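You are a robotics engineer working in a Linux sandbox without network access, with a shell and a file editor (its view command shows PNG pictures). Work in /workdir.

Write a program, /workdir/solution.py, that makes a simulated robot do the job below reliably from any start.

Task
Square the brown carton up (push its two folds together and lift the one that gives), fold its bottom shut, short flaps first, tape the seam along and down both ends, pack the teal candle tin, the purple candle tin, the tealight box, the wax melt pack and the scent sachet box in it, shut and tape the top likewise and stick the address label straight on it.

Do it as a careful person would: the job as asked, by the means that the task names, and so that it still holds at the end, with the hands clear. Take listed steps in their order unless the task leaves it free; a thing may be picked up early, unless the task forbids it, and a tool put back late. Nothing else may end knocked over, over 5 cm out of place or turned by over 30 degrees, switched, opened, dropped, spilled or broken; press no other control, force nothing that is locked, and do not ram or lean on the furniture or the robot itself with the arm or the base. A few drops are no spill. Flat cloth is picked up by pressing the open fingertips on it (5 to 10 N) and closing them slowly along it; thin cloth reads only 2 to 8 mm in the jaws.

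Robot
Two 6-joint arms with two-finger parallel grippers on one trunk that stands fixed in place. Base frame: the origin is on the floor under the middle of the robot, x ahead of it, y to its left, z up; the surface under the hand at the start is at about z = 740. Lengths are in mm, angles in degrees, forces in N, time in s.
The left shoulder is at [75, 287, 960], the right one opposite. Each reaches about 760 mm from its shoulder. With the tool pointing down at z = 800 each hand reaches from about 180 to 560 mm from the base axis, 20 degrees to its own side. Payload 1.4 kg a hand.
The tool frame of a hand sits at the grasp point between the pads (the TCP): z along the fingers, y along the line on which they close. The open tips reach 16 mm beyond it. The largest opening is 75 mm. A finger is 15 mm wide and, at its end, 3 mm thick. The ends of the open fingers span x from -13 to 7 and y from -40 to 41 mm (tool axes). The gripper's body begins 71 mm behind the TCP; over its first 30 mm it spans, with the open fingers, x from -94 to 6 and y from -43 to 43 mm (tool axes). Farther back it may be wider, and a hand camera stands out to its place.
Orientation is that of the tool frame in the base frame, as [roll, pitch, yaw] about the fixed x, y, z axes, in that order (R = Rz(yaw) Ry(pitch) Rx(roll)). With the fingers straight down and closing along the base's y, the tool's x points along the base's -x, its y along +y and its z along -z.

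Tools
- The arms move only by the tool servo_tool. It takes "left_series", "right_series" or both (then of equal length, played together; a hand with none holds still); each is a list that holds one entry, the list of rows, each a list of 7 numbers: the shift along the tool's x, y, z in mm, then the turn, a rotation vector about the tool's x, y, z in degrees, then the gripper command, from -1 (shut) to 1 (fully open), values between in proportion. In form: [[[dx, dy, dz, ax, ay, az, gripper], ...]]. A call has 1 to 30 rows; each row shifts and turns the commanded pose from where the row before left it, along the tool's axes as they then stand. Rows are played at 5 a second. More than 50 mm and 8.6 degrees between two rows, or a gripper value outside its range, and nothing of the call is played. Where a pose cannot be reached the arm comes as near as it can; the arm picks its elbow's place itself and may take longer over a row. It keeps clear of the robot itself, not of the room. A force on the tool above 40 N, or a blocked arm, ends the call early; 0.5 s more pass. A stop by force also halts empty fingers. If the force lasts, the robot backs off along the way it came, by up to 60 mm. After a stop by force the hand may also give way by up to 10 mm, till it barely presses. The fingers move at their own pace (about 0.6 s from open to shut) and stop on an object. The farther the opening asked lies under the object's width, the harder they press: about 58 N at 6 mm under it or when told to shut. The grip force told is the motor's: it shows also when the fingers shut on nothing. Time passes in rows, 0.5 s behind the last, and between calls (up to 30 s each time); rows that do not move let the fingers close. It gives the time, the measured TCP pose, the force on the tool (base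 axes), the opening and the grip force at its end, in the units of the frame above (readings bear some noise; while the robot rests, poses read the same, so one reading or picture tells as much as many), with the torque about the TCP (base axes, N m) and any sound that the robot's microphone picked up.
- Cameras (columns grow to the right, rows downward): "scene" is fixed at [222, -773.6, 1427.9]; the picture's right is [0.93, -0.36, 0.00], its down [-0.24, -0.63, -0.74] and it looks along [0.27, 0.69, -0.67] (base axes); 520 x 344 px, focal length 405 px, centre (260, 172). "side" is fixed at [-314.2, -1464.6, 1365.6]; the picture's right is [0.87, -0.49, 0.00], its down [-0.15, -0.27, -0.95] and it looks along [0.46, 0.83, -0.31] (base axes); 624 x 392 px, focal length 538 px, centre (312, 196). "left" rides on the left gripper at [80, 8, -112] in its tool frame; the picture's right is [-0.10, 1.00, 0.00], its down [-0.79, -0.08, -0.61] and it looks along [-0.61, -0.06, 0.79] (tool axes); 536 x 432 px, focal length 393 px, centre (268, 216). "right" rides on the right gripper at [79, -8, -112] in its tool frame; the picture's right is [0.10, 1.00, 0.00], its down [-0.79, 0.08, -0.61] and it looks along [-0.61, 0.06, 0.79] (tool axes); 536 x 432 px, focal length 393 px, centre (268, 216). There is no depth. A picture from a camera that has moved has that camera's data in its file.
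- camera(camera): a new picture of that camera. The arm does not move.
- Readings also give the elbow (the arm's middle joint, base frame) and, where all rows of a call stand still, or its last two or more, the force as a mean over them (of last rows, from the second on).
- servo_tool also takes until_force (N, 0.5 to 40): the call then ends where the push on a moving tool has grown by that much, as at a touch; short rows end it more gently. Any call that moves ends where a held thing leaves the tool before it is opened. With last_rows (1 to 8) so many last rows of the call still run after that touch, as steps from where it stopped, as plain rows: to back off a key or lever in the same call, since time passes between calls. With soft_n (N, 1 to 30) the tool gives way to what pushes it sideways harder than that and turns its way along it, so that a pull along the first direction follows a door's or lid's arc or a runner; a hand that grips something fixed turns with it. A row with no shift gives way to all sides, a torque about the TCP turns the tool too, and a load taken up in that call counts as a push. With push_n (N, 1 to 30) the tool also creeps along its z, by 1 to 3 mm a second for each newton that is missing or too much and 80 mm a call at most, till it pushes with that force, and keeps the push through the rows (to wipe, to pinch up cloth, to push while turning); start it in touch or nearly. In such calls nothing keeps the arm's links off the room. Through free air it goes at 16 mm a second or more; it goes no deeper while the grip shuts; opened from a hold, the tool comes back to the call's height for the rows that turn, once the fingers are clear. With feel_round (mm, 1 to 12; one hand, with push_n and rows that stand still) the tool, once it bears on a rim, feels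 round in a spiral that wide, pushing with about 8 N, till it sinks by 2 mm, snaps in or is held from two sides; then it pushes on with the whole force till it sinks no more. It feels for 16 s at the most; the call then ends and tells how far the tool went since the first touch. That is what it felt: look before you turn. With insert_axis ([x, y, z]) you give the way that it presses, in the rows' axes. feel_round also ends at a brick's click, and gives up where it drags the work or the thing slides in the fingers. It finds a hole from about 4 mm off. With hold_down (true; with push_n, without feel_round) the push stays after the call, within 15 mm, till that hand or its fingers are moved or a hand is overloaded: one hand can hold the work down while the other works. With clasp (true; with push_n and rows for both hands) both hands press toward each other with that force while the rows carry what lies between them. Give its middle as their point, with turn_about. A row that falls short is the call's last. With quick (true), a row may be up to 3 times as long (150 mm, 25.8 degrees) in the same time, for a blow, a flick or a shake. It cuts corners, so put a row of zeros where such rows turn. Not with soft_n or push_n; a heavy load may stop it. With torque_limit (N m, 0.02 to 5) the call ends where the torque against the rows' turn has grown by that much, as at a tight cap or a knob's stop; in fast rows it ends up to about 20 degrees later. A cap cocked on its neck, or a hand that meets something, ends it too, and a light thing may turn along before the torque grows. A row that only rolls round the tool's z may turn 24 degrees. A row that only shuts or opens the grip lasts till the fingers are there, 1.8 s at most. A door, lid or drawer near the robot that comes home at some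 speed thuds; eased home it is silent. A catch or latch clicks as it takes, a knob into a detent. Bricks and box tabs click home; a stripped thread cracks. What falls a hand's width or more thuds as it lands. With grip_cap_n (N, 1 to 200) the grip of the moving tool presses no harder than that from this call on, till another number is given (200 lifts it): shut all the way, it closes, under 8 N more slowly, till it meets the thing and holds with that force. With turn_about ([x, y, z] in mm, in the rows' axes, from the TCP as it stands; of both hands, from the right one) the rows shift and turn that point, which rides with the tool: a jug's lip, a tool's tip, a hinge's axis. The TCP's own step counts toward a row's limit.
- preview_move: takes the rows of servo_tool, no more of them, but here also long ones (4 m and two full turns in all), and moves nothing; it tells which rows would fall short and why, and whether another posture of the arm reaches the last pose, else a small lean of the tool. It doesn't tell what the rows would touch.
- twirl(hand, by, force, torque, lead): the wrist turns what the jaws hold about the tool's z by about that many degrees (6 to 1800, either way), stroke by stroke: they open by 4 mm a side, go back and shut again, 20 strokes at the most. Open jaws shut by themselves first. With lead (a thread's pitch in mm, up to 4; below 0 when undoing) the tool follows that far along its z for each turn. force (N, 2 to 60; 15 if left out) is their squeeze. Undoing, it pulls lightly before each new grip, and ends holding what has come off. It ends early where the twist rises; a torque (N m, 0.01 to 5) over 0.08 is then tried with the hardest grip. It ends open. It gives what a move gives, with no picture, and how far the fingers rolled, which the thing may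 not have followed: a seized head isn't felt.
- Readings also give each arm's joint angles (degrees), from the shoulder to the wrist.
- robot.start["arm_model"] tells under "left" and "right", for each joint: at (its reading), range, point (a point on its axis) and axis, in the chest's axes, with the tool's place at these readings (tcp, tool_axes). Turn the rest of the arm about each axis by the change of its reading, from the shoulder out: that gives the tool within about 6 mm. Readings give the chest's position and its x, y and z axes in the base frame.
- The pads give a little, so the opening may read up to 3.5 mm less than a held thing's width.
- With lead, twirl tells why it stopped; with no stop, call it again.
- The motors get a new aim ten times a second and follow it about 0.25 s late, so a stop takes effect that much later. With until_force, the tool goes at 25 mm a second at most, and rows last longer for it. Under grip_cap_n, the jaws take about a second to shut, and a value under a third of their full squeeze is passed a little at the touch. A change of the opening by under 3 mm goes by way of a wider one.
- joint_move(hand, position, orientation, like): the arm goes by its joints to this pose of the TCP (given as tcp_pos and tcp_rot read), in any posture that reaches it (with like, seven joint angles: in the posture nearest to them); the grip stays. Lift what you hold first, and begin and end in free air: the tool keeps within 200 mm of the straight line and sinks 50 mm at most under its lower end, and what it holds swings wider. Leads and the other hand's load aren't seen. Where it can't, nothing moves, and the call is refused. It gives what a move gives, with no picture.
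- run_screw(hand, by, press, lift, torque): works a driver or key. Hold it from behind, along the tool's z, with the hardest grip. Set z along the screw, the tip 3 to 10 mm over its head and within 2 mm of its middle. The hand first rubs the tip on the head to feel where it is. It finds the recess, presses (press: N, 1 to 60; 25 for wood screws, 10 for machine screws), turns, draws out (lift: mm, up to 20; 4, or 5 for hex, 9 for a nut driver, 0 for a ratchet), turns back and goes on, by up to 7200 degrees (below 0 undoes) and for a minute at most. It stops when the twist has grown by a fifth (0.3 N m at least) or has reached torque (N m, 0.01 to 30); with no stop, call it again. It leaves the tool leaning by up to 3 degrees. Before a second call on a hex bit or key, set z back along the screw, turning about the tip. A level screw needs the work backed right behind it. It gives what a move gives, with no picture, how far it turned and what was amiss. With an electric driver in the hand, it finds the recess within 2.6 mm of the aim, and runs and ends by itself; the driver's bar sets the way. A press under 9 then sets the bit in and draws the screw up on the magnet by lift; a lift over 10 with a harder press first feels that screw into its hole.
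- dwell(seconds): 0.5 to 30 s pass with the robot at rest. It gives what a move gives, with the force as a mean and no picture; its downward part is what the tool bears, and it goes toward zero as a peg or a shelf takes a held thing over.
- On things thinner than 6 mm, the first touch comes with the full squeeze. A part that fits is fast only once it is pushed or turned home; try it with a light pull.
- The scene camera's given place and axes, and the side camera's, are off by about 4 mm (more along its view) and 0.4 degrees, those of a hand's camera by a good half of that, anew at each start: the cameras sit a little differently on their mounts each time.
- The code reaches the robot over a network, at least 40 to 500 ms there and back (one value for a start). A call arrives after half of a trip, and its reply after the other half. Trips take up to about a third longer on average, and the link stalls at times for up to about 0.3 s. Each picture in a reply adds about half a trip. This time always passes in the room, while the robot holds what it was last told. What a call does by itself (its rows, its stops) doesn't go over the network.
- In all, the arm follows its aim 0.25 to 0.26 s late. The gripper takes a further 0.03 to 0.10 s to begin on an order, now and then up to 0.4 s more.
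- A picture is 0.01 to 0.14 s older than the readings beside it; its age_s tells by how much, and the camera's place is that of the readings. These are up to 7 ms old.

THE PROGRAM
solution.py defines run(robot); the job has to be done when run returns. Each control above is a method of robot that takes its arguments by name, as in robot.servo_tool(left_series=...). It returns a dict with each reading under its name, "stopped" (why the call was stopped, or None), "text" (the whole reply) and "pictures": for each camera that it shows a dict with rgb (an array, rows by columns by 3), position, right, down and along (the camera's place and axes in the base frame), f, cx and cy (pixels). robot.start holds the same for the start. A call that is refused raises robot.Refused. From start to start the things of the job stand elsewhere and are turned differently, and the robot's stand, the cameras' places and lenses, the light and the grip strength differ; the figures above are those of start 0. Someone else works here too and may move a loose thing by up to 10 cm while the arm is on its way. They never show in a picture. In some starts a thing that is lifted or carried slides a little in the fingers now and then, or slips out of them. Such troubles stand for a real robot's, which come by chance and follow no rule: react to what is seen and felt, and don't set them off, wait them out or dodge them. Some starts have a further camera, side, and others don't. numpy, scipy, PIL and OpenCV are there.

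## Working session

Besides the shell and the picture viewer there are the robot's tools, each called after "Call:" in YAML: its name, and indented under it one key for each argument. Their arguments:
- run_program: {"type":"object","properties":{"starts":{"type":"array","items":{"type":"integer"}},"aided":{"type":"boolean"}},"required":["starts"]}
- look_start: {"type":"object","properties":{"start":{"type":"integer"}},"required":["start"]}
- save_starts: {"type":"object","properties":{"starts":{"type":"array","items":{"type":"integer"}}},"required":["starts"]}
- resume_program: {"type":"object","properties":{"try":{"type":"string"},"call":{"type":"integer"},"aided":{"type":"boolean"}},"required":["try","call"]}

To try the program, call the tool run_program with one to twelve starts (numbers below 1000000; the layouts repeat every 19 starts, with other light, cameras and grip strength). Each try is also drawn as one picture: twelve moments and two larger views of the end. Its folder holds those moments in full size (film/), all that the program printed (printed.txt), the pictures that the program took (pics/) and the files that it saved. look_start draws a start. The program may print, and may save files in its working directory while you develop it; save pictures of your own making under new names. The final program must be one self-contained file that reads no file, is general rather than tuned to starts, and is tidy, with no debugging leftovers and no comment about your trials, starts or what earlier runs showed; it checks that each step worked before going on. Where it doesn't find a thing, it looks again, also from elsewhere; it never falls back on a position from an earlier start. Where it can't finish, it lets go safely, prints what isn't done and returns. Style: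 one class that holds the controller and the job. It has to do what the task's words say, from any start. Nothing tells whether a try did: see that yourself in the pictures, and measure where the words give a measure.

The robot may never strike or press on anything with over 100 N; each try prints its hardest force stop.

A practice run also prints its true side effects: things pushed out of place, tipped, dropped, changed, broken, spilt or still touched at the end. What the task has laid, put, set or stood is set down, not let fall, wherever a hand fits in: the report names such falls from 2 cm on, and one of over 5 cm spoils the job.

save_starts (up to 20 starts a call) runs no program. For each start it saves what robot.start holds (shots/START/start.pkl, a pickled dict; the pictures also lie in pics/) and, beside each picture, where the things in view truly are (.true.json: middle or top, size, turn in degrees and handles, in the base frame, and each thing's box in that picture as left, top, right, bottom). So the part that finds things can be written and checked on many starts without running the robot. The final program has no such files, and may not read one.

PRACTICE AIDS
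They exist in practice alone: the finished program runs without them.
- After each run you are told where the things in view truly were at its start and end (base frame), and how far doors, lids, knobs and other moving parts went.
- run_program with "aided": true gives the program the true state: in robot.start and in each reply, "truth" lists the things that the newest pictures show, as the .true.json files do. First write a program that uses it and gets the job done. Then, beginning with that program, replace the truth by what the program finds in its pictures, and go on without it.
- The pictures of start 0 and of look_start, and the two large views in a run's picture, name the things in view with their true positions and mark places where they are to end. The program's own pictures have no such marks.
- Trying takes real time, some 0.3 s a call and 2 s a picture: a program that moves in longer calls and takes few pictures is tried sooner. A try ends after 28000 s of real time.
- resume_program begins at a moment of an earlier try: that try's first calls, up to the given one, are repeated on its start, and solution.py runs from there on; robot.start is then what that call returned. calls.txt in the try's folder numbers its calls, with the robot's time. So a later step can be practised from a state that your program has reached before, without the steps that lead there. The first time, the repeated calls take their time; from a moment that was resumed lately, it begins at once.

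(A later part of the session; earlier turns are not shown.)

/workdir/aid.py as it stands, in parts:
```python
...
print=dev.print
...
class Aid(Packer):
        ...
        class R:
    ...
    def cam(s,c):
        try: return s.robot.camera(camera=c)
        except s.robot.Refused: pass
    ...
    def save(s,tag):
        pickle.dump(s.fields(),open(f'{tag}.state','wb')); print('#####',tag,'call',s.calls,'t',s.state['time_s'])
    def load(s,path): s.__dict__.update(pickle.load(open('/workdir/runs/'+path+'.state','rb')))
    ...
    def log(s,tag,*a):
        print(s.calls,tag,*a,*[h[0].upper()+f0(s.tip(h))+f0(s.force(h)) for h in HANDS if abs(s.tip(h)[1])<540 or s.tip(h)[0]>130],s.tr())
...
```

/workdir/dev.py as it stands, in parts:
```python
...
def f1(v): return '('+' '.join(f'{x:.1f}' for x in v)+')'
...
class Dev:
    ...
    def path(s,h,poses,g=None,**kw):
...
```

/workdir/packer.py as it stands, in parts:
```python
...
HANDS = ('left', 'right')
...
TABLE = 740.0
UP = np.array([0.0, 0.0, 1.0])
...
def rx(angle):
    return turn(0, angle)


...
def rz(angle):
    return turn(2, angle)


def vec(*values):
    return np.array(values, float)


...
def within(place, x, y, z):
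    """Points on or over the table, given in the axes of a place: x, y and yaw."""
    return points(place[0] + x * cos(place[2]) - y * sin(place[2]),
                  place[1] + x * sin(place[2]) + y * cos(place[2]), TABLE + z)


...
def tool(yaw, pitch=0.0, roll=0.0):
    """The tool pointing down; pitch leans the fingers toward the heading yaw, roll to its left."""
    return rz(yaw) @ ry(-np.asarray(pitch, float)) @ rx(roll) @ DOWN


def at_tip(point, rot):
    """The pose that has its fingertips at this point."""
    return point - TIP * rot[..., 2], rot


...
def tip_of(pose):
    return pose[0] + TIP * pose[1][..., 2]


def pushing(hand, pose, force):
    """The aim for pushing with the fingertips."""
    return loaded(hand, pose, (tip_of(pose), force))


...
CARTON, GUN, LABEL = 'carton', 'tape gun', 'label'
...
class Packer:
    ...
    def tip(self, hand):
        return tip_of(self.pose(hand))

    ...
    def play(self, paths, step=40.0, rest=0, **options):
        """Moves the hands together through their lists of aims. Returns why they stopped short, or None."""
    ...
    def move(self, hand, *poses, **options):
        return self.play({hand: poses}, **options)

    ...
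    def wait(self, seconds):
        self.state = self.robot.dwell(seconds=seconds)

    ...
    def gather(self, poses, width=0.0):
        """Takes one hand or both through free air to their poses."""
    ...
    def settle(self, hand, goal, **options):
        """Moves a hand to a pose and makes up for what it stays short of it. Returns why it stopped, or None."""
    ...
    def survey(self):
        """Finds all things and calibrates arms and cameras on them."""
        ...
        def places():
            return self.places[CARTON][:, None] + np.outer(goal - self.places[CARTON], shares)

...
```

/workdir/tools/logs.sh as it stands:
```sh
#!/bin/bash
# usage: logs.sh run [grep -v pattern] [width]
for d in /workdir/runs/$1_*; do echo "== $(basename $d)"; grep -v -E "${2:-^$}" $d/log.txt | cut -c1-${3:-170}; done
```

```bash
cd /workdir; tools/logs.sh 037 '^  File|^      ' 130
```

```text
== 037_start17
97 try 10 -15 0 2 25 2.0 L(471 -99 745)(3 6 3) R(485 -445 764)(-0 -7 -1) C(483 -205 749)y-89t4 kw=178
104 try 10 -30 0 2 25 2.0 L(470 -97 746)(-0 8 5) R(485 -443 765)(-3 -6 1) C(484 -204 749)y-88t4 kw=178
111 try 10 -45 0 2 25 2.0 L(470 -95 745)(2 8 4) R(484 -443 764)(0 -8 0) C(485 -203 749)y-88t4 kw=178
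118 try 10 -30 15 2 25 2.0 L(470 -98 746)(-4 10 1) R(484 -443 766)(0 -8 -0) C(486 -205 749)y-88t4 kw=178
  !! 122 right row 5 (row 5: joint 4 at its end (1 is at the shoulder); short by 2.0 mm and 3.0 degrees)
125 try 10 -30 35 2 25 2.0 L(469 -104 747)(-2 5 0) R(490 -452 764)(-1 -3 -1) C(484 -212 748)y-88t3 kw=178
  !! 129 right row 1 (row 1: joint 4 at its end (1 is at the shoulder); short by 11.0 mm and 1.0 degrees)
  !! 131 right row 2 (row 2: joint 4 at its end (1 is at the shoulder); short by 7.0 mm and 1.0 degrees)
132 try 10 -30 35 6 25 2.0 L(471 -113 754)(-1 1 -0) R(487 -443 772)(4 -3 -1) C(485 -217 742)y-88t0 kw=178
  !! 136 right row 1 (row 1: joint 4 at its end (1 is at the shoulder); short by 7.0 mm and 1.0 degrees)
139 try 10 -30 35 9 25 2.0 L(472 -113 754)(-0 1 0) R(486 -446 772)(2 -2 -1) C(482 -216 742)y-87t0 kw=178
146 try 10 -30 -10 2 25 2.0 L(471 -113 752)(-2 2 0) R(476 -425 760)(-3 1 0) C(482 -222 742)y-89t0 kw=178
153 try 10 -30 0 2 0 2.0 L(472 -113 753)(-1 1 1) R(480 -440 746)(3 -6 13) C(484 -232 745)y-89t2 kw=178
160 try 10 -30 35 2 0 2.0 L(470 -110 749)(-2 1 -0) R(495 -430 750)(0 -4 2) C(484 -219 745)y-85t2 kw=178
167 try 15 -15 0 2 25 2.0 L(475 -139 758)(-3 3 0) R(470 -404 763)(-1 0 -0) C(491 -237 742)y-91t0 kw=178
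174 try 15 -30 0 2 25 2.0 L(471 -127 763)(3 -2 -1) R(469 -403 763)(2 -1 -1) C(495 -246 742)y-93t0 kw=178
181 try 15 -45 0 2 25 2.0 L(468 -114 759)(-2 2 1) R(469 -403 762)(4 -1 -1) C(502 -254 742)y-96t0 kw=178
188 try 15 -30 15 2 25 2.0 L(472 -126 763)(-3 3 1) R(470 -405 774)(1 0 -0) C(504 -261 742)y-97t0 kw=178
195 try 15 -30 35 2 25 2.0 L(472 -126 763)(-3 2 0) R(486 -445 765)(3 -2 -0) C(504 -261 742)y-93t0 kw=178
202 try 15 -30 35 6 25 2.0 L(472 -125 763)(-4 2 1) R(486 -445 769)(-0 0 -0) C(510 -243 742)y-94t0 kw=178
209 try 15 -30 35 9 25 2.0 L(472 -127 764)(3 -2 -1) R(485 -445 772)(3 -1 -1) C(516 -228 742)y-93t0 kw=178
216 try 15 -30 -10 2 25 2.0 L(472 -126 763)(5 -3 -1) R(472 -405 756)(0 -0 0) C(521 -229 742)y-99t0 kw=178
223 try 15 -30 0 2 0 2.0 L(471 -119 756)(3 0 -1) R(477 -434 745)(2 -10 16) C(525 -237 745)y-100t2 kw=178
230 try 15 -30 35 2 0 2.0 L(472 -125 761)(2 -2 -0) R(503 -421 752)(5 -4 2) C(520 -228 745)y-93t2 kw=178
237 try 20 -15 0 2 25 2.0 L(477 -157 772)(-4 5 2) R(466 -386 764)(2 -0 -1) C(528 -244 742)y-101t0 kw=178
244 try 20 -30 0 2 25 2.0 L(471 -139 774)(-3 1 0) R(467 -387 765)(-3 2 0) C(535 -254 742)y-104t0 kw=178
251 try 20 -45 0 2 25 2.0 L(467 -122 769)(1 -0 -0) R(465 -386 764)(3 -1 -1) C(543 -264 742)y-108t0 kw=178
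258 try 20 -30 15 2 25 2.0 L(470 -138 772)(-1 1 0) R(467 -389 780)(-1 0 1) C(546 -272 742)y-110t0 kw=178
265 try 20 -30 35 2 25 2.0 L(471 -139 773)(5 -3 -2) R(485 -444 764)(3 -2 0) C(542 -265 742)y-104t0 kw=178
272 try 20 -30 35 6 25 2.0 L(471 -138 773)(1 -0 -1) R(485 -445 769)(1 0 -1) C(546 -254 742)y-104t0 kw=178
279 try 20 -30 35 9 25 2.0 L(470 -139 772)(3 -2 -1) R(485 -445 772)(2 -1 -1) C(552 -237 742)y-103t0 kw=178
286 try 20 -30 -10 2 25 2.0 L(471 -138 773)(-2 2 0) R(469 -390 756)(-0 -2 -0) C(551 -242 742)y-105t0 kw=178
293 try 20 -30 0 2 0 2.0 L(470 -133 768)(-2 1 0) R(473 -408 746)(-1 -4 11) C(544 -225 745)y-104t2 kw=178
300 try 20 -30 35 2 0 2.0 L(470 -136 770)(-3 2 1) R(507 -412 756)(-4 2 1) C(541 -212 742)y-101t0 kw=178
307 try 25 -15 0 2 25 2.0 L(477 -171 781)(5 -3 -1) R(463 -369 768)(0 0 -1) C(545 -226 742)y-104t0 kw=178
314 try 25 -30 0 2 25 2.0 L(470 -151 783)(3 -2 -0) R(463 -369 768)(2 -1 -1) C(543 -240 742)y-102t0 kw=178
321 try 25 -45 0 2 25 2.0 L(466 -129 777)(0 -1 -2) R(463 -369 767)(1 -0 0) C(550 -251 742)y-105t0 kw=178
328 try 25 -30 15 2 25 2.0 L(470 -149 783)(5 -3 -2) R(465 -374 785)(-3 2 2) C(554 -259 742)y-107t0 kw=178
335 try 25 -30 35 2 25 2.0 L(471 -150 786)(-1 2 -0) R(484 -445 765)(4 -3 -1) C(557 -257 742)y-104t0 kw=178
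342 try 25 -30 35 6 25 2.0 L(471 -150 785)(-3 3 0) R(484 -445 768)(3 -2 -0) C(563 -247 742)y-105t0 kw=178
349 try 25 -30 35 9 25 2.0 L(471 -149 785)(1 -0 -1) R(484 -445 772)(4 -2 -1) C(571 -244 742)y-103t0 kw=178
356 try 25 -30 -10 2 25 2.0 L(470 -148 782)(0 0 -2) R(465 -372 756)(2 -1 0) C(577 -250 742)y-111t0 kw=178
363 try 25 -30 0 2 0 2.0 L(471 -148 781)(0 0 0) R(465 -374 747)(-2 -2 7) C(585 -207 745)y-116t2 kw=178
370 try 25 -30 35 2 0 2.0 L(470 -146 779)(-3 1 -1) R(512 -403 759)(5 -4 -2) C(585 -236 742)y-107t0 kw=178
377 try 30 -15 0 2 25 2.0 L(476 -185 792)(-1 1 0) R(460 -353 774)(-3 1 -0) C(581 -262 742)y-114t0 kw=178
384 try 30 -30 0 2 25 2.0 L(470 -161 798)(1 -1 1) R(460 -353 773)(-1 0 1) C(590 -274 742)y-118t0 kw=178
391 try 30 -45 0 2 25 2.0 L(465 -136 787)(2 -2 -1) R(460 -353 773)(-2 0 0) C(600 -289 742)y-123t0 kw=178
398 try 30 -30 15 2 25 2.0 L(470 -161 797)(-4 3 1) R(462 -358 792)(4 -2 -2) C(601 -297 742)y-125t0 kw=178
405 try 30 -30 35 2 25 2.0 L(470 -161 798)(-4 3 1) R(485 -444 765)(3 -3 -1) C(601 -287 742)y-119t0 kw=178
412 try 30 -30 35 6 25 2.0 L(470 -160 797)(1 -1 0) R(485 -445 770)(-2 2 1) C(604 -276 742)y-118t0 kw=178
419 try 30 -30 35 9 25 2.0 L(470 -160 797)(3 -1 0) R(485 -444 773)(4 -3 -0) C(616 -259 742)y-119t0 kw=178
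426 try 30 -30 -10 2 25 2.0 L(470 -160 796)(-4 3 0) R(462 -355 758)(-4 1 1) C(625 -273 742)y-128t0 kw=178
433 try 30 -30 0 2 0 2.0 L(470 -158 793)(-0 0 1) R(459 -354 749)(-3 0 1) C(641 -247 745)y-138t2 kw=178
440 try 30 -30 35 2 0 2.0 L(469 -157 792)(-3 1 1) R(516 -394 767)(1 -1 -0) C(628 -266 742)y-121t0 kw=178
```

```bash
cd /workdir; for r in 003 004 005 006 007 008 009 010; do for d in runs/${r}_*; do echo "== $d"; grep -v "^import\|^from\|^def run" $d/solution.py | cut -c1-190 | head -22; cat $d/log.txt $d/printed.txt 2>/dev/null | grep -o "lw=[0-9]*\|wall [0-9.]*" | uniq -c | tr -s ' \n' ' '; echo; done; done 2>/dev/null | tail -120
```

```text
 8 lw=2 
== runs/008_start9
    d=Dev(robot)
    c=d.thing('carton inside'); yaw=c['yaw']+90; M=rz(yaw); o=np.array([*c['top'][:2],0])+M@[44.5,105,0]
    W=lambda *p:o+M@np.array(p,float)
    RL=M@E(0,0,-40); RR=M@E(0,0,40)
    d.g={'left':-1,'right':-1}
    d.both((tip(W(0,15,850),RL),RL),(tip(W(0,-375,850),RR),RR))
    d.both((tip(W(0,10,743),RL),RL),(tip(W(0,-372,744),RR),RR),step=20)
    d.both((tip(W(0,0,743),RL),RL),(tip(W(0,-360,744),RR),RR),step=20)
    d.cam('left'); d.cam('right'); d.cam('side')
    for F in [5,10,15,20,24,28,32,35,38]:
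        d.both(loaded('left',tip(W(0,0,743),RL),RL,M@[0,-F,0]),loaded('right',tip(W(0,-360,745),RR),RR,M@[0,F,0]),n=3); d.tr()
        if d.r['stopped'] or d.thing('wall')['now'] not in(2,178): break
    d.cam('side'); d.cam('right'); d.cam('left')
 9 lw=2 
== runs/009_start9
    d=Dev(robot)
    c=d.thing('carton inside'); yaw=c['yaw']+90; M=rz(yaw); o=np.array([*c['top'][:2],0])+M@[44.5,105,0]
    W=lambda *p:o+M@np.array(p,float)
    RL=M@E(0,0,-35); RR=M@E(0,0,20)
    d.g={'left':-1,'right':-1}
    d.both((tip(W(0,15,850),RL),RL),(tip(W(0,-375,850),RR),RR))
    d.both((tip(W(0,10,743),RL),RL),(tip(W(0,-372,743),RR),RR),step=20)
    def sq(F,tilt,L=360,n=3):
        u=np.array([0,-np.cos(np.radians(tilt)),np.sin(np.radians(tilt))])
        d.both(loaded('left',tip(W(0,0,743),RL),RL,M@u*F),loaded('right',tip(W(0,0,743)+M@u*L,RR),RR,-M@u*F),n=n); d.tr()
    sq(5,0); sq(15,0); sq(15,8)
    for F in [18,21,24,27,30,33,36,39]:
        sq(F,8)
        if d.r['stopped'] or 5<d.thing('wall')['now']<175: break
    d.cam('side')
    for th in [20,30,45,60,75,90,100]:
        a=np.radians(th); v=np.array([210+150*np.cos(a),150*np.sin(a)])
        sq(5,np.degrees(np.arctan2(v[1],v[0])),np.hypot(*v),n=5)
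    d.cam('side'); d.cam('right'); d.cam('left')
    d.both((tip(W(0,30,760),RL),RL),(tip(W(0,-260,900),RR),RR),step=20); d.tr()
    d.both((tip(W(0,80,900),RL),RL),(tip(W(0,-300,950),RR),RR)); d.tr()
    d.cam('side'); d.cam('scene'); d.tr(d.c)
 21 lw=2 
== runs/010_start28
    d=Dev(robot); d.st=lambda *a:None
    rl,rr,pa=[(-35,20,6),(-35,0,6),(-35,-15,6),(-15,0,6)][variant()]
    c=d.thing('carton inside'); yaw=c['yaw']+90; M=rz(yaw); o=np.array([*c['top'][:2],0])+M@[44.5,105,0]
    W=lambda *p:o+M@np.array(p,float)
    RL=M@E(0,0,rl); RR=M@E(0,0,rr)
    d.g={'left':-1,'right':-1}
    d.both((tip(W(0,15,850),RL),RL),(tip(W(0,-375,850),RR),RR))
    d.both((tip(W(0,10,743),RL),RL),(tip(W(0,-372,743),RR),RR),step=20)
    def sq(F,tilt,L=360,n=3):
        u=np.array([0,-np.cos(np.radians(tilt)),np.sin(np.radians(tilt))])
        d.both(loaded('left',tip(W(0,0,741),RL),RL,M@u*F-[0,0,pa]),loaded('right',tip(W(0,0,742)+M@u*L,RR),RR,-M@u*F),n=n)
        w=d.thing('wall')['now']; w=min(w,180-w)
        print(F,tilt,'L',f0(d.r['left_wrist_force']),'R',f0(d.r['right_wrist_force']),f0(ypr(pose(d.r,'right')[1])),'wall',round(w,1),d.r['stopped'] or '')
        return w
    sq(5,0); sq(12,0); sq(12,6)
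    for F in [16,20,23,26,29,32,35,38]:
        if sq(F,6)>5 or d.r['stopped']: break
    d.cam('right'); d.cam('left')
 5 wall 2.0 
== runs/010_start47
    d=Dev(robot); d.st=lambda *a:None
    rl,rr,pa=[(-35,20,6),(-35,0,6),(-35,-15,6),(-15,0,6)][variant()]
    c=d.thing('carton inside'); yaw=c['yaw']+90; M=rz(yaw); o=np.array([*c['top'][:2],0])+M@[44.5,105,0]
    W=lambda *p:o+M@np.array(p,float)
    RL=M@E(0,0,rl); RR=M@E(0,0,rr)
    d.g={'left':-1,'right':-1}
    d.both((tip(W(0,15,850),RL),RL),(tip(W(0,-375,850),RR),RR))
    d.both((tip(W(0,10,743),RL),RL),(tip(W(0,-372,743),RR),RR),step=20)
    def sq(F,tilt,L=360,n=3):
        u=np.array([0,-np.cos(np.radians(tilt)),np.sin(np.radians(tilt))])
        d.both(loaded('left',tip(W(0,0,741),RL),RL,M@u*F-[0,0,pa]),loaded('right',tip(W(0,0,742)+M@u*L,RR),RR,-M@u*F),n=n)
        w=d.thing('wall')['now']; w=min(w,180-w)
        print(F,tilt,'L',f0(d.r['left_wrist_force']),'R',f0(d.r['right_wrist_force']),f0(ypr(pose(d.r,'right')[1])),'wall',round(w,1),d.r['stopped'] or '')
        return w
    sq(5,0); sq(12,0); sq(12,6)
    for F in [16,20,23,26,29,32,35,38]:
        if sq(F,6)>5 or d.r['stopped']: break
    d.cam('right'); d.cam('left')
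 7 wall 2.0 
== runs/010_start66
    d=Dev(robot); d.st=lambda *a:None
    rl,rr,pa=[(-35,20,6),(-35,0,6),(-35,-15,6),(-15,0,6)][variant()]
    c=d.thing('carton inside'); yaw=c['yaw']+90; M=rz(yaw); o=np.array([*c['top'][:2],0])+M@[44.5,105,0]
    W=lambda *p:o+M@np.array(p,float)
    RL=M@E(0,0,rl); RR=M@E(0,0,rr)
    d.g={'left':-1,'right':-1}
    d.both((tip(W(0,15,850),RL),RL),(tip(W(0,-375,850),RR),RR))
    d.both((tip(W(0,10,743),RL),RL),(tip(W(0,-372,743),RR),RR),step=20)
    def sq(F,tilt,L=360,n=3):
        u=np.array([0,-np.cos(np.radians(tilt)),np.sin(np.radians(tilt))])
        d.both(loaded('left',tip(W(0,0,741),RL),RL,M@u*F-[0,0,pa]),loaded('right',tip(W(0,0,742)+M@u*L,RR),RR,-M@u*F),n=n)
        w=d.thing('wall')['now']; w=min(w,180-w)
        print(F,tilt,'L',f0(d.r['left_wrist_force']),'R',f0(d.r['right_wrist_force']),f0(ypr(pose(d.r,'right')[1])),'wall',round(w,1),d.r['stopped'] or '')
        return w
    sq(5,0); sq(12,0); sq(12,6)
    for F in [16,20,23,26,29,32,35,38]:
        if sq(F,6)>5 or d.r['stopped']: break
    d.cam('right'); d.cam('left')
 7 wall 2.0 1 wall 16.4 
== runs/010_start9
    d=Dev(robot); d.st=lambda *a:None
    rl,rr,pa=[(-35,20,6),(-35,0,6),(-35,-15,6),(-15,0,6)][variant()]
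    c=d.thing('carton inside'); yaw=c['yaw']+90; M=rz(yaw); o=np.array([*c['top'][:2],0])+M@[44.5,105,0]
    W=lambda *p:o+M@np.array(p,float)
    RL=M@E(0,0,rl); RR=M@E(0,0,rr)
    d.g={'left':-1,'right':-1}
    d.both((tip(W(0,15,850),RL),RL),(tip(W(0,-375,850),RR),RR))
    d.both((tip(W(0,10,743),RL),RL),(tip(W(0,-372,743),RR),RR),step=20)
    def sq(F,tilt,L=360,n=3):
        u=np.array([0,-np.cos(np.radians(tilt)),np.sin(np.radians(tilt))])
        d.both(loaded('left',tip(W(0,0,741),RL),RL,M@u*F-[0,0,pa]),loaded('right',tip(W(0,0,742)+M@u*L,RR),RR,-M@u*F),n=n)
        w=d.thing('wall')['now']; w=min(w,180-w)
        print(F,tilt,'L',f0(d.r['left_wrist_force']),'R',f0(d.r['right_wrist_force']),f0(ypr(pose(d.r,'right')[1])),'wall',round(w,1),d.r['stopped'] or '')
        return w
    sq(5,0); sq(12,0); sq(12,6)
    for F in [16,20,23,26,29,32,35,38]:
        if sq(F,6)>5 or d.r['stopped']: break
    d.cam('right'); d.cam('left')
 6 wall 2.0 
```

```bash
cd /workdir; python3 - <<'E'
import json,numpy as np
from packer import rz,vec
for s in (0,17,13,10):
  T={}
  for c in ('scene','right','left','side'):
    try:
        for t in json.load(open(f'shots/{s}/pics/000_{c}.true.json'))['things']: T[t['name']]=t
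    except Exception as e: pass
  if 'brown carton' not in T: continue
  c=T['brown carton']; o=vec(*c['centre'][:2],740); R=rz(c['yaw'])
  print(s,c)
  for n,t in T.items():
    if 'carton' in n and 'moves' in t and ('wall' in n or s==0 and 'bottom' in n): print('  ',n[13:],{k:(((vec(*v)-o)@R).round(1).tolist() if k in('centre','pivot') else v) for k,v in t.items() if k not in('name','box','moves','shut','open')})
E
for r in 003 004 005 006 007; do for d in runs/${r}_*; do echo "== $d"; grep -v "^import\|^from\|^def run" $d/solution.py | cut -c1-170 | tail -n +4 | head -12;  done; done 2>/dev/null | head -70
```

```text
0 {'name': 'brown carton', 'centre': [471.0, -198.0, 742.0], 'size': [210.0, 101.0, 4.0], 'yaw': -90.0, 'tilt': 0, 'foot_top_z': [740.0, 743.0]}
   left bottom flap {'centre': [-30.0, -85.0, 8.0], 'handles': [[356.0, -192.0, 749.0]], 'axis': [0.01, -1.0, 0.03], 'pivot': [-30.0, -47.0, 8.0], 'now': 0.0, 'shut_open': [90.0, 0.0]}
   front bottom flap {'centre': [-0.0, -89.0, 2.0], 'handles': [[352.0, -164.0, 742.0]], 'axis': [-0.01, 1.0, 0.0], 'pivot': [-0.0, -51.0, 2.0], 'now': 0.0, 'shut_open': [90.0, 0.0]}
   left wall {'centre': [-30.0, 0.0, 8.0], 'axis': [-1.0, -0.01, 0.0], 'pivot': [45.0, -0.0, 9.0], 'now': 2.0, 'shut_open': [90.0, 0.0]}
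   back bottom flap {'centre': [150.0, -88.0, 11.0], 'handles': [[354.0, -382.0, 751.0]], 'axis': [0.01, -1.0, 0.0], 'pivot': [150.0, -50.0, 11.0], 'now': 0.0, 'shut_open': [90.0, 0.0]}
   right bottom flap {'centre': [180.0, -84.0, 4.0], 'handles': [[357.0, -354.0, 744.0]], 'axis': [-0.01, 1.0, -0.03], 'pivot': [180.0, -46.0, 4.0], 'now': -0.0, 'shut_open': [90.0, 0.0]}
   back wall {'centre': [150.0, 1.0, 11.0], 'axis': [-1.0, -0.01, 0.0], 'pivot': [255.0, 2.0, 9.0], 'now': 178.0, 'shut_open': [90.0, 0.0]}
   right wall {'centre': [180.0, 1.0, 4.0], 'axis': [-1.0, -0.01, 0.0], 'pivot': [105.0, 1.0, 3.0], 'now': 2.0, 'shut_open': [90.0, 0.0]}
17 {'name': 'brown carton', 'centre': [523.0, -275.0, 742.0], 'size': [210.0, 101.0, 4.0], 'yaw': -90.0, 'tilt': 0, 'foot_top_z': [740.0, 743.0]}
   left wall {'centre': [-30.0, 0.0, 8.0], 'axis': [-1.0, 0.0, 0.0], 'pivot': [45.0, -0.0, 9.0], 'now': 2.0, 'shut_open': [90.0, 0.0]}
   back wall {'centre': [150.0, -0.0, 11.0], 'axis': [-1.0, 0.0, 0.0], 'pivot': [255.0, -0.0, 9.0], 'now': 178.0, 'shut_open': [90.0, 0.0]}
10 {'name': 'brown carton', 'centre': [483.0, -95.0, 742.0], 'size': [210.0, 101.0, 4.0], 'yaw': -92.0, 'tilt': 0, 'foot_top_z': [740.0, 743.0]}
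   left wall {'centre': [-30.0, -0.0, 8.0], 'axis': [-1.0, 0.04, 0.0], 'pivot': [45.0, -0.4, 9.0], 'now': 2.0, 'shut_open': [90.0, 0.0]}
   back wall {'centre': [150.1, -0.8, 11.0], 'axis': [-1.0, 0.04, 0.0], 'pivot': [255.2, -1.1, 9.0], 'now': 178.0, 'shut_open': [90.0, 0.0]}
   right wall {'centre': [180.1, -0.7, 4.0], 'axis': [-1.0, 0.04, 0.0], 'pivot': [105.1, -0.3, 3.0], 'now': 2.0, 'shut_open': [90.0, 0.0]}
== runs/003_start0
    d.go('right',[470,-590,880],E(-30,5)); d.cam('right')
    d.go('right',[520,-590,860],E(-30,15)); d.cam('right')
    d.go('right',[400,-560,900],E(-20,0))
    d.go('right',[400,-660,860],E(40,10)); d.cam('right')
    d.go('right',[440,-680,830],E(30,25)); d.cam('right')
    d.go('right',[440,-680,900],E(30,25))
    d.go('right',[500,-480,900],E(-70,20)); d.cam('right')
    d.go('right',[560,-500,850],E(-70,30)); d.cam('right'); d.cam('side'); d.cam('scene')
    d.go('left',[300,330,900],E(0,0),-1)
    d.go('left',[330,350,780],E(0,0),-1)
    for i in range(10):
        d.rows('left',[[0,0,4,0,0,0,-1]]); d.st('left','down4')
== runs/004_start0
    d.go('right',[470,-590,880],E(-30,5)); d.cam('right')
    d.go('right',[520,-590,860],E(-30,15)); d.cam('right')
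    d.go('right',[400,-560,900],E(-20,0))
    d.go('right',[400,-660,860],E(40,10)); d.cam('right')
    d.go('right',[440,-680,830],E(30,25)); d.cam('right')
    d.go('right',[440,-680,900],E(30,25))
    d.go('right',[500,-480,900],E(-70,20)); d.cam('right')
    d.go('right',[560,-500,850],E(-70,30)); d.cam('right'); d.cam('side'); d.cam('scene')
    d.go('left',[300,330,900],E(0,0),-1)
    d.go('left',[330,350,780],E(0,0),-1)
    for i in range(10):
        d.rows('left',[[0,0,4,0,0,0,-1]]); d.st('left','down4')
== runs/005_start0
    d.mv('left',tip([471,-70,850],RL),RL,-1)
    d.mv('left',tip([471,-86,744],RL),RL,-1,step=20)
    d.mv('right',tip([472,-470,850],RR),RR,-1)
    d.mv('right',tip([472,-470,742],RR),RR,-1,step=20)
    d.cam('scene'); d.cam('side'); d.tr(d.c)
    for y in [-462,-458,-455,-452,-449,-446]:
        d.mv('right',tip([472,y,742],RR),RR); d.st('left'); d.tr()
    for th in [4,8,12,20,30,45,60,75,90]:
        a=np.radians(th)
        d.mv('right',tip([472,-303+8-153*np.cos(a),742+140*np.sin(a)-3],RR),RR,step=10); d.st('left'); d.tr()
        if th in(12,45,90): d.cam('side'); d.tr(d.c)
    d.mv('right',tip([472,-400,900],RR),RR,step=10); d.tr()
== runs/006_start0
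    d.mv('left',tip([471,-70,850],RL),RL,-1)
    d.mv('left',tip([471,-86,741],RL),RL,-1,step=20)
    d.mv('right',tip([472,-470,850],RR),RR,-1)
    d.mv('right',tip([472,-470,742],RR),RR,-1,step=20)
    for y in [-446,-442,-438,-434,-430]:
        d.mv('right',tip([472,y,742],RR),RR); d.st('left'); d.tr()
    d.cam('left'); d.cam('right')
    for th in [4,8,12,20,30,45,60,75,90]:
        a=np.radians(th)
        d.mv('right',tip([472,-303+25-153*np.cos(a)-10*np.sin(a),742+140*np.sin(a)-3],RR),RR,step=10); d.st('left'); d.tr()
        if th in(12,45,90): d.cam('side')
    d.mv('right',tip([472,-400,900],RR),RR,step=10); d.tr()
== runs/007_start0
    d.mv('left',tip([340,370,850],R),R,-1)
    d.mv('left',tip([340,370,745],R),R,-1)
    for p in [[340,370,738],[340,370,734],[340,370,730],[350,370,730],[360,370,730],[340,370,730],[325,370,730],[340,370,730],[340,385,730],[340,400,730],[340,370,730],[3
        d.mv('left',tip(p,R),R); d.path('left',[(tip(p,R),R)]*3)
    RL=E(0,15,-35); RR=E(0,0,20)
    d.mv('left',tip([340,370,880],R),R,-1)
    d.mv('left',tip([471,-70,880],RL),RL,-1)
    d.mv('left',tip([471,-86,740],RL),RL,-1,step=20)
    d.mv('right',tip([472,-470,850],RR),RR,-1)
    d.mv('right',tip([472,-466,741],RR),RR,-1,step=20)
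    d.mv('right',tip([472,-444,741],RR),RR,-1,step=10)
    d.cam('left'); d.cam('right')
```

```bash
cd /workdir; cat > solution.py <<'E'
import sys; sys.path.insert(0,'/workdir')
from aid import *
@main
def run(robot):
    p=Aid(robot); p.survey(); p.save('survey')
    def true():
        t=p.T['brown carton']; return vec(*(vec(*t['centre'])+rz(t['yaw'])@vec(75,0,0))[:2],t['yaw'])
    p.cam('scene'); off=p.places[CARTON]-true(); off[2]=0; print('off',off)
    def wall():
        w=[t for t in p.last if t['name'].endswith('wall')][0]['now']; return min(w,180-w)
    def sq(l,r,F,down=2):
        line=tip_of(r)-tip_of(l); line*=F/np.linalg.norm(line)
        return p.play({'left':[pushing('left',l,line-down*UP)],'right':[pushing('right',r,-line)]},step=12)
    first=True
    for lr,rr,up in ((-35,35,5),(-35,35,3),(-35,35,7),(-25,35,5),(-45,35,5),(-35,0,0),(-15,35,5),(-15,0,0)):
        place=true()+off
        def P(u,z,roll): return at_tip(within(place,u,0,z),rz(place[2]+90)@rx(roll)@tool(0,0))
        if first: p.gather({'left':P(-200,50,lr),'right':P(200,50,rr)},0); first=False
        p.play({'left':[P(-195,10,lr)],'right':[P(195,10,rr)]},step=15)
        p.play({'left':[P(-195,-3,lr)],'right':[P(195,-3,rr)]},step=6)
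        z={h:p.tip(h)[2]-TABLE for h in HANDS}
        L=lambda u=-181:P(u,z['left'],lr); R=lambda u=181,k=0:P(u,z['right']+up+k,rr)
        p.play({'left':[L(-190)]},step=15); p.settle('right',R(190))
        sq(L(),R(),4,1); p.log('seat',lr,rr,up,f1(z.values())); sq(L(),R(),7); sq(L(),R(k=25),7)
        for F in (10,13,16,19,22,25,28,31):
            s=sq(L(),R(k=25),F); w=wall()
            if w>4 or s: break
        p.log('   try',F,w)
        sq(L(),R(k=25),6); sq(L(),R(),5); sq(L(),R(),0,0); p.play({'left':[L(-195),P(-195,30,lr)],'right':[R(195),P(195,30,rr)]},step=15)
        if wall()>2.05:
            w=wall(); p.move('right',P(195,60,0),P(0,60,0),P(0,10,0),pushing('right',P(0,10,0),-8*UP),step=20); p.wait(5); p.move('right',P(0,60,0),P(195,60,0)); print('flattened',w,wall())
        p.cam('scene')
E
```

```text
(no output)
```

Call:
run_program:
  starts: [9]
  aided: true

```text
start 9: the program ran to its end; ended at 221 s after 173 calls; force stops 2, the hardest at 40 N; side effects: none; picture: runs/038_start9/film.png
truly, at the start (base frame, mm): brown carton middle [330.0, -148.0, 742.0], turned -85.0 degrees; candle tin middle [482.0, 55.0, 759.0], turned 5.0 degrees; brown carton inside top [286.0, -152.0, 818.0], turned -85.0 degrees; candle tin middle [619.0, -39.0, 759.0], turned 9.0 degrees; tealight box middle [387.0, 107.0, 758.0], turned 85.0 degrees; wax melt pack middle [412.0, 224.0, 752.0], turned 83.0 degrees; scent sachet box middle [397.0, 337.0, 751.0], turned -169.0 degrees; address label middle [586.0, 162.0, 815.0], turned -98.0 degrees; brown carton left bottom flap middle [243.0, -126.0, 748.0], turned to 0.0 degrees (shut 90.0, open 0.0); brown carton left wall middle [327.0, -118.0, 748.0], turned to 2.0 degrees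 (shut 90.0, open 0.0); brown carton front bottom flap middle [242.0, -156.0, 742.0], turned to 0.0 degrees (shut 90.0, open 0.0); brown carton left top flap middle [412.0, -110.0, 748.0], turned to 0.0 degrees (shut 90.0, open 0.0); brown carton front top flap middle [419.0, -139.0, 742.0], turned to 0.0 degrees (shut 90.0, open 0.0); label feeder middle [619.0, 157.0, 777.0], turned -98.0 degrees; brown carton back bottom flap middle [256.0, -306.0, 751.0], turned to 0.0 degrees (shut 90.0, open 0.0); brown carton back wall middle [344.0, -297.0, 751.0], turned to 178.0 degrees (shut 90.0, open 0.0)
truly, at the end (base frame, mm): brown carton middle [338.0, -150.0, 742.0], turned -83.0 degrees; candle tin middle [482.0, 55.0, 759.0], turned 5.0 degrees; brown carton inside top [294.0, -155.0, 818.0], turned -83.0 degrees; candle tin middle [619.0, -39.0, 759.0], turned 9.0 degrees; tealight box middle [387.0, 107.0, 758.0], turned 85.0 degrees; wax melt pack middle [412.0, 224.0, 752.0], turned 83.0 degrees; scent sachet box middle [397.0, 337.0, 751.0], turned -169.0 degrees; address label middle [586.0, 162.0, 815.0], turned -98.0 degrees; brown carton left wall middle [335.0, -120.0, 748.0], turned to 2.0 degrees (shut 90.0, open 0.0); brown carton right wall middle [360.0, -329.0, 744.0], turned to 2.0 degrees (shut 90.0, open 0.0); brown carton left bottom flap middle [250.0, -131.0, 748.0], turned to 0.0 degrees (shut 90.0, open 0.0); brown carton back wall middle [357.0, -299.0, 751.0], turned to 178.0 degrees (shut 90.0, open 0.0); brown carton left top flap middle [419.0, -110.0, 748.0], turned to -0.0 degrees (shut 90.0, open 0.0); brown carton right bottom flap middle [276.0, -339.0, 744.0], turned to -0.0 degrees (shut 90.0, open 0.0); brown carton right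 top flap middle [445.0, -318.0, 744.0], turned to -0.0 degrees (shut 90.0, open 0.0); brown carton front bottom flap middle [250.0, -161.0, 742.0], turned to 0.0 degrees (shut 90.0, open 0.0)
truly, parts that move: brown carton left bottom flap turns from 90 (shut) to 0 (open) degrees: 0 at the start, 0 to 0 on the way, 0 at the end; brown carton left wall turns from 90 (shut) to 0 (open) degrees: 2 at the start, 2 to 11.8 on the way, 2 at the end; brown carton front bottom flap turns from 90 (shut) to 0 (open) degrees: 0 at the start, 0 to 0.1 on the way, 0 at the end; brown carton left top flap turns from 90 (shut) to 0 (open) degrees: 0 at the start, 0 to 0 on the way, -0 at the end; brown carton front top flap turns from 90 (shut) to 0 (open) degrees: 0 at the start, 0 to 0 on the way, 0 at the end; brown carton back bottom flap turns from 90 (shut) to 0 (open) degrees: 0 at the start, 0 to 0 on the way, -0 at the end; brown carton back wall turns from 90 (shut) to 0 (open) degrees: 178 at the start, 168.2 to 178 on the way, 178 at the end; brown carton right bottom flap turns from 90 (shut) to 0 (open) degrees: -0 at the start, -0 to -0 on the way, -0 at the end
```

```bash
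cd /workdir; tools/logs.sh 038 '^  File|^      ' 140
```

```text
== 038_start9
##### survey call 30 t 63.6
off [-2.3  0.8  0. ]
  STOP 40 stopped in row 2 (left hand): the force on the tool passed its limit at 40 N (the readings are from after the stop); the commanded
40 seat -35 35 5 (0.4 1.2) L(318 -41 744)(0 0 1) R(349 -405 747)(0 0 1) C(333 -152 743)y-85t1 kw=178
45    try 16 11.8 L(317 -43 743)(1 16 9) R(351 -393 773)(-1 -10 2) C(333 -147 743)y-85t0 kw=168 lw=12 rw=12
57 seat -35 35 3 (0.8 1.6) L(318 -37 742)(-2 13 12) R(353 -396 746)(0 -6 0) C(334 -144 742)y-85t0 kw=178
63    try 19 11.5 L(319 -43 744)(-3 19 6) R(356 -393 772)(3 -18 1) C(334 -147 742)y-85t0 kw=168 lw=12 rw=12
  STOP 75 stopped in row 3 (left hand): the force on the tool passed its limit at 40 N (the readings are from after the stop); the commanded
75 seat -35 35 7 (0.7 1.4) L(319 -34 743)(1 -0 2) R(352 -398 751)(-1 1 1) C(334 -142 742)y-85t0 kw=178
80    try 16 11.3 L(320 -44 745)(-2 14 -0) R(356 -395 775)(2 -15 1) C(335 -149 742)y-85t0 kw=169 lw=11 rw=11
92 seat -25 35 5 (0.3 1.6) L(322 -42 742)(0 5 6) R(354 -400 749)(-3 -0 -0) C(335 -149 742)y-85t0 kw=178
96    try 13 6.2 L(322 -45 743)(0 10 2) R(356 -398 773)(2 -12 0) C(335 -149 745)y-84t2 kw=174 lw=6 rw=6
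108 seat -45 35 5 (1.6 1.5) L(322 -44 743)(-2 9 6) R(354 -402 749)(2 -6 0) C(336 -150 742)y-85t0 kw=178
112    try 13 8.4 L(323 -47 744)(0 9 2) R(356 -400 773)(2 -10 -1) C(337 -152 744)y-84t1 kw=172 lw=8 rw=8
122 seat -35 0 0 (1.2 -0.9) L(323 -45 743)(-2 8 4) R(361 -405 740)(2 -6 -1) C(338 -151 742)y-84t0 kw=178
130    try 25 11.7 L(323 -50 746)(-1 21 2) R(363 -397 764)(2 -20 1) C(339 -152 742)y-84t0 kw=168 lw=12 rw=12
142 seat -15 35 5 (0.5 1.6) L(323 -44 741)(-1 6 3) R(361 -403 749)(4 -7 1) C(338 -151 742)y-84t0 kw=178
147    try 16 9.6 L(323 -49 742)(-4 15 1) R(362 -399 775)(2 -11 0) C(338 -152 743)y-83t1 kw=170 lw=10 rw=10
158 seat -15 0 0 (0.0 -0.7) L(321 -43 741)(-2 10 8) R(366 -402 740)(3 -5 2) C(338 -149 742)y-84t0 kw=178
168    try 31 11.4 L(323 -49 744)(0 24 4) R(367 -391 763)(3 -25 3) C(339 -148 742)y-83t0 kw=169 lw=11 rw=11
```

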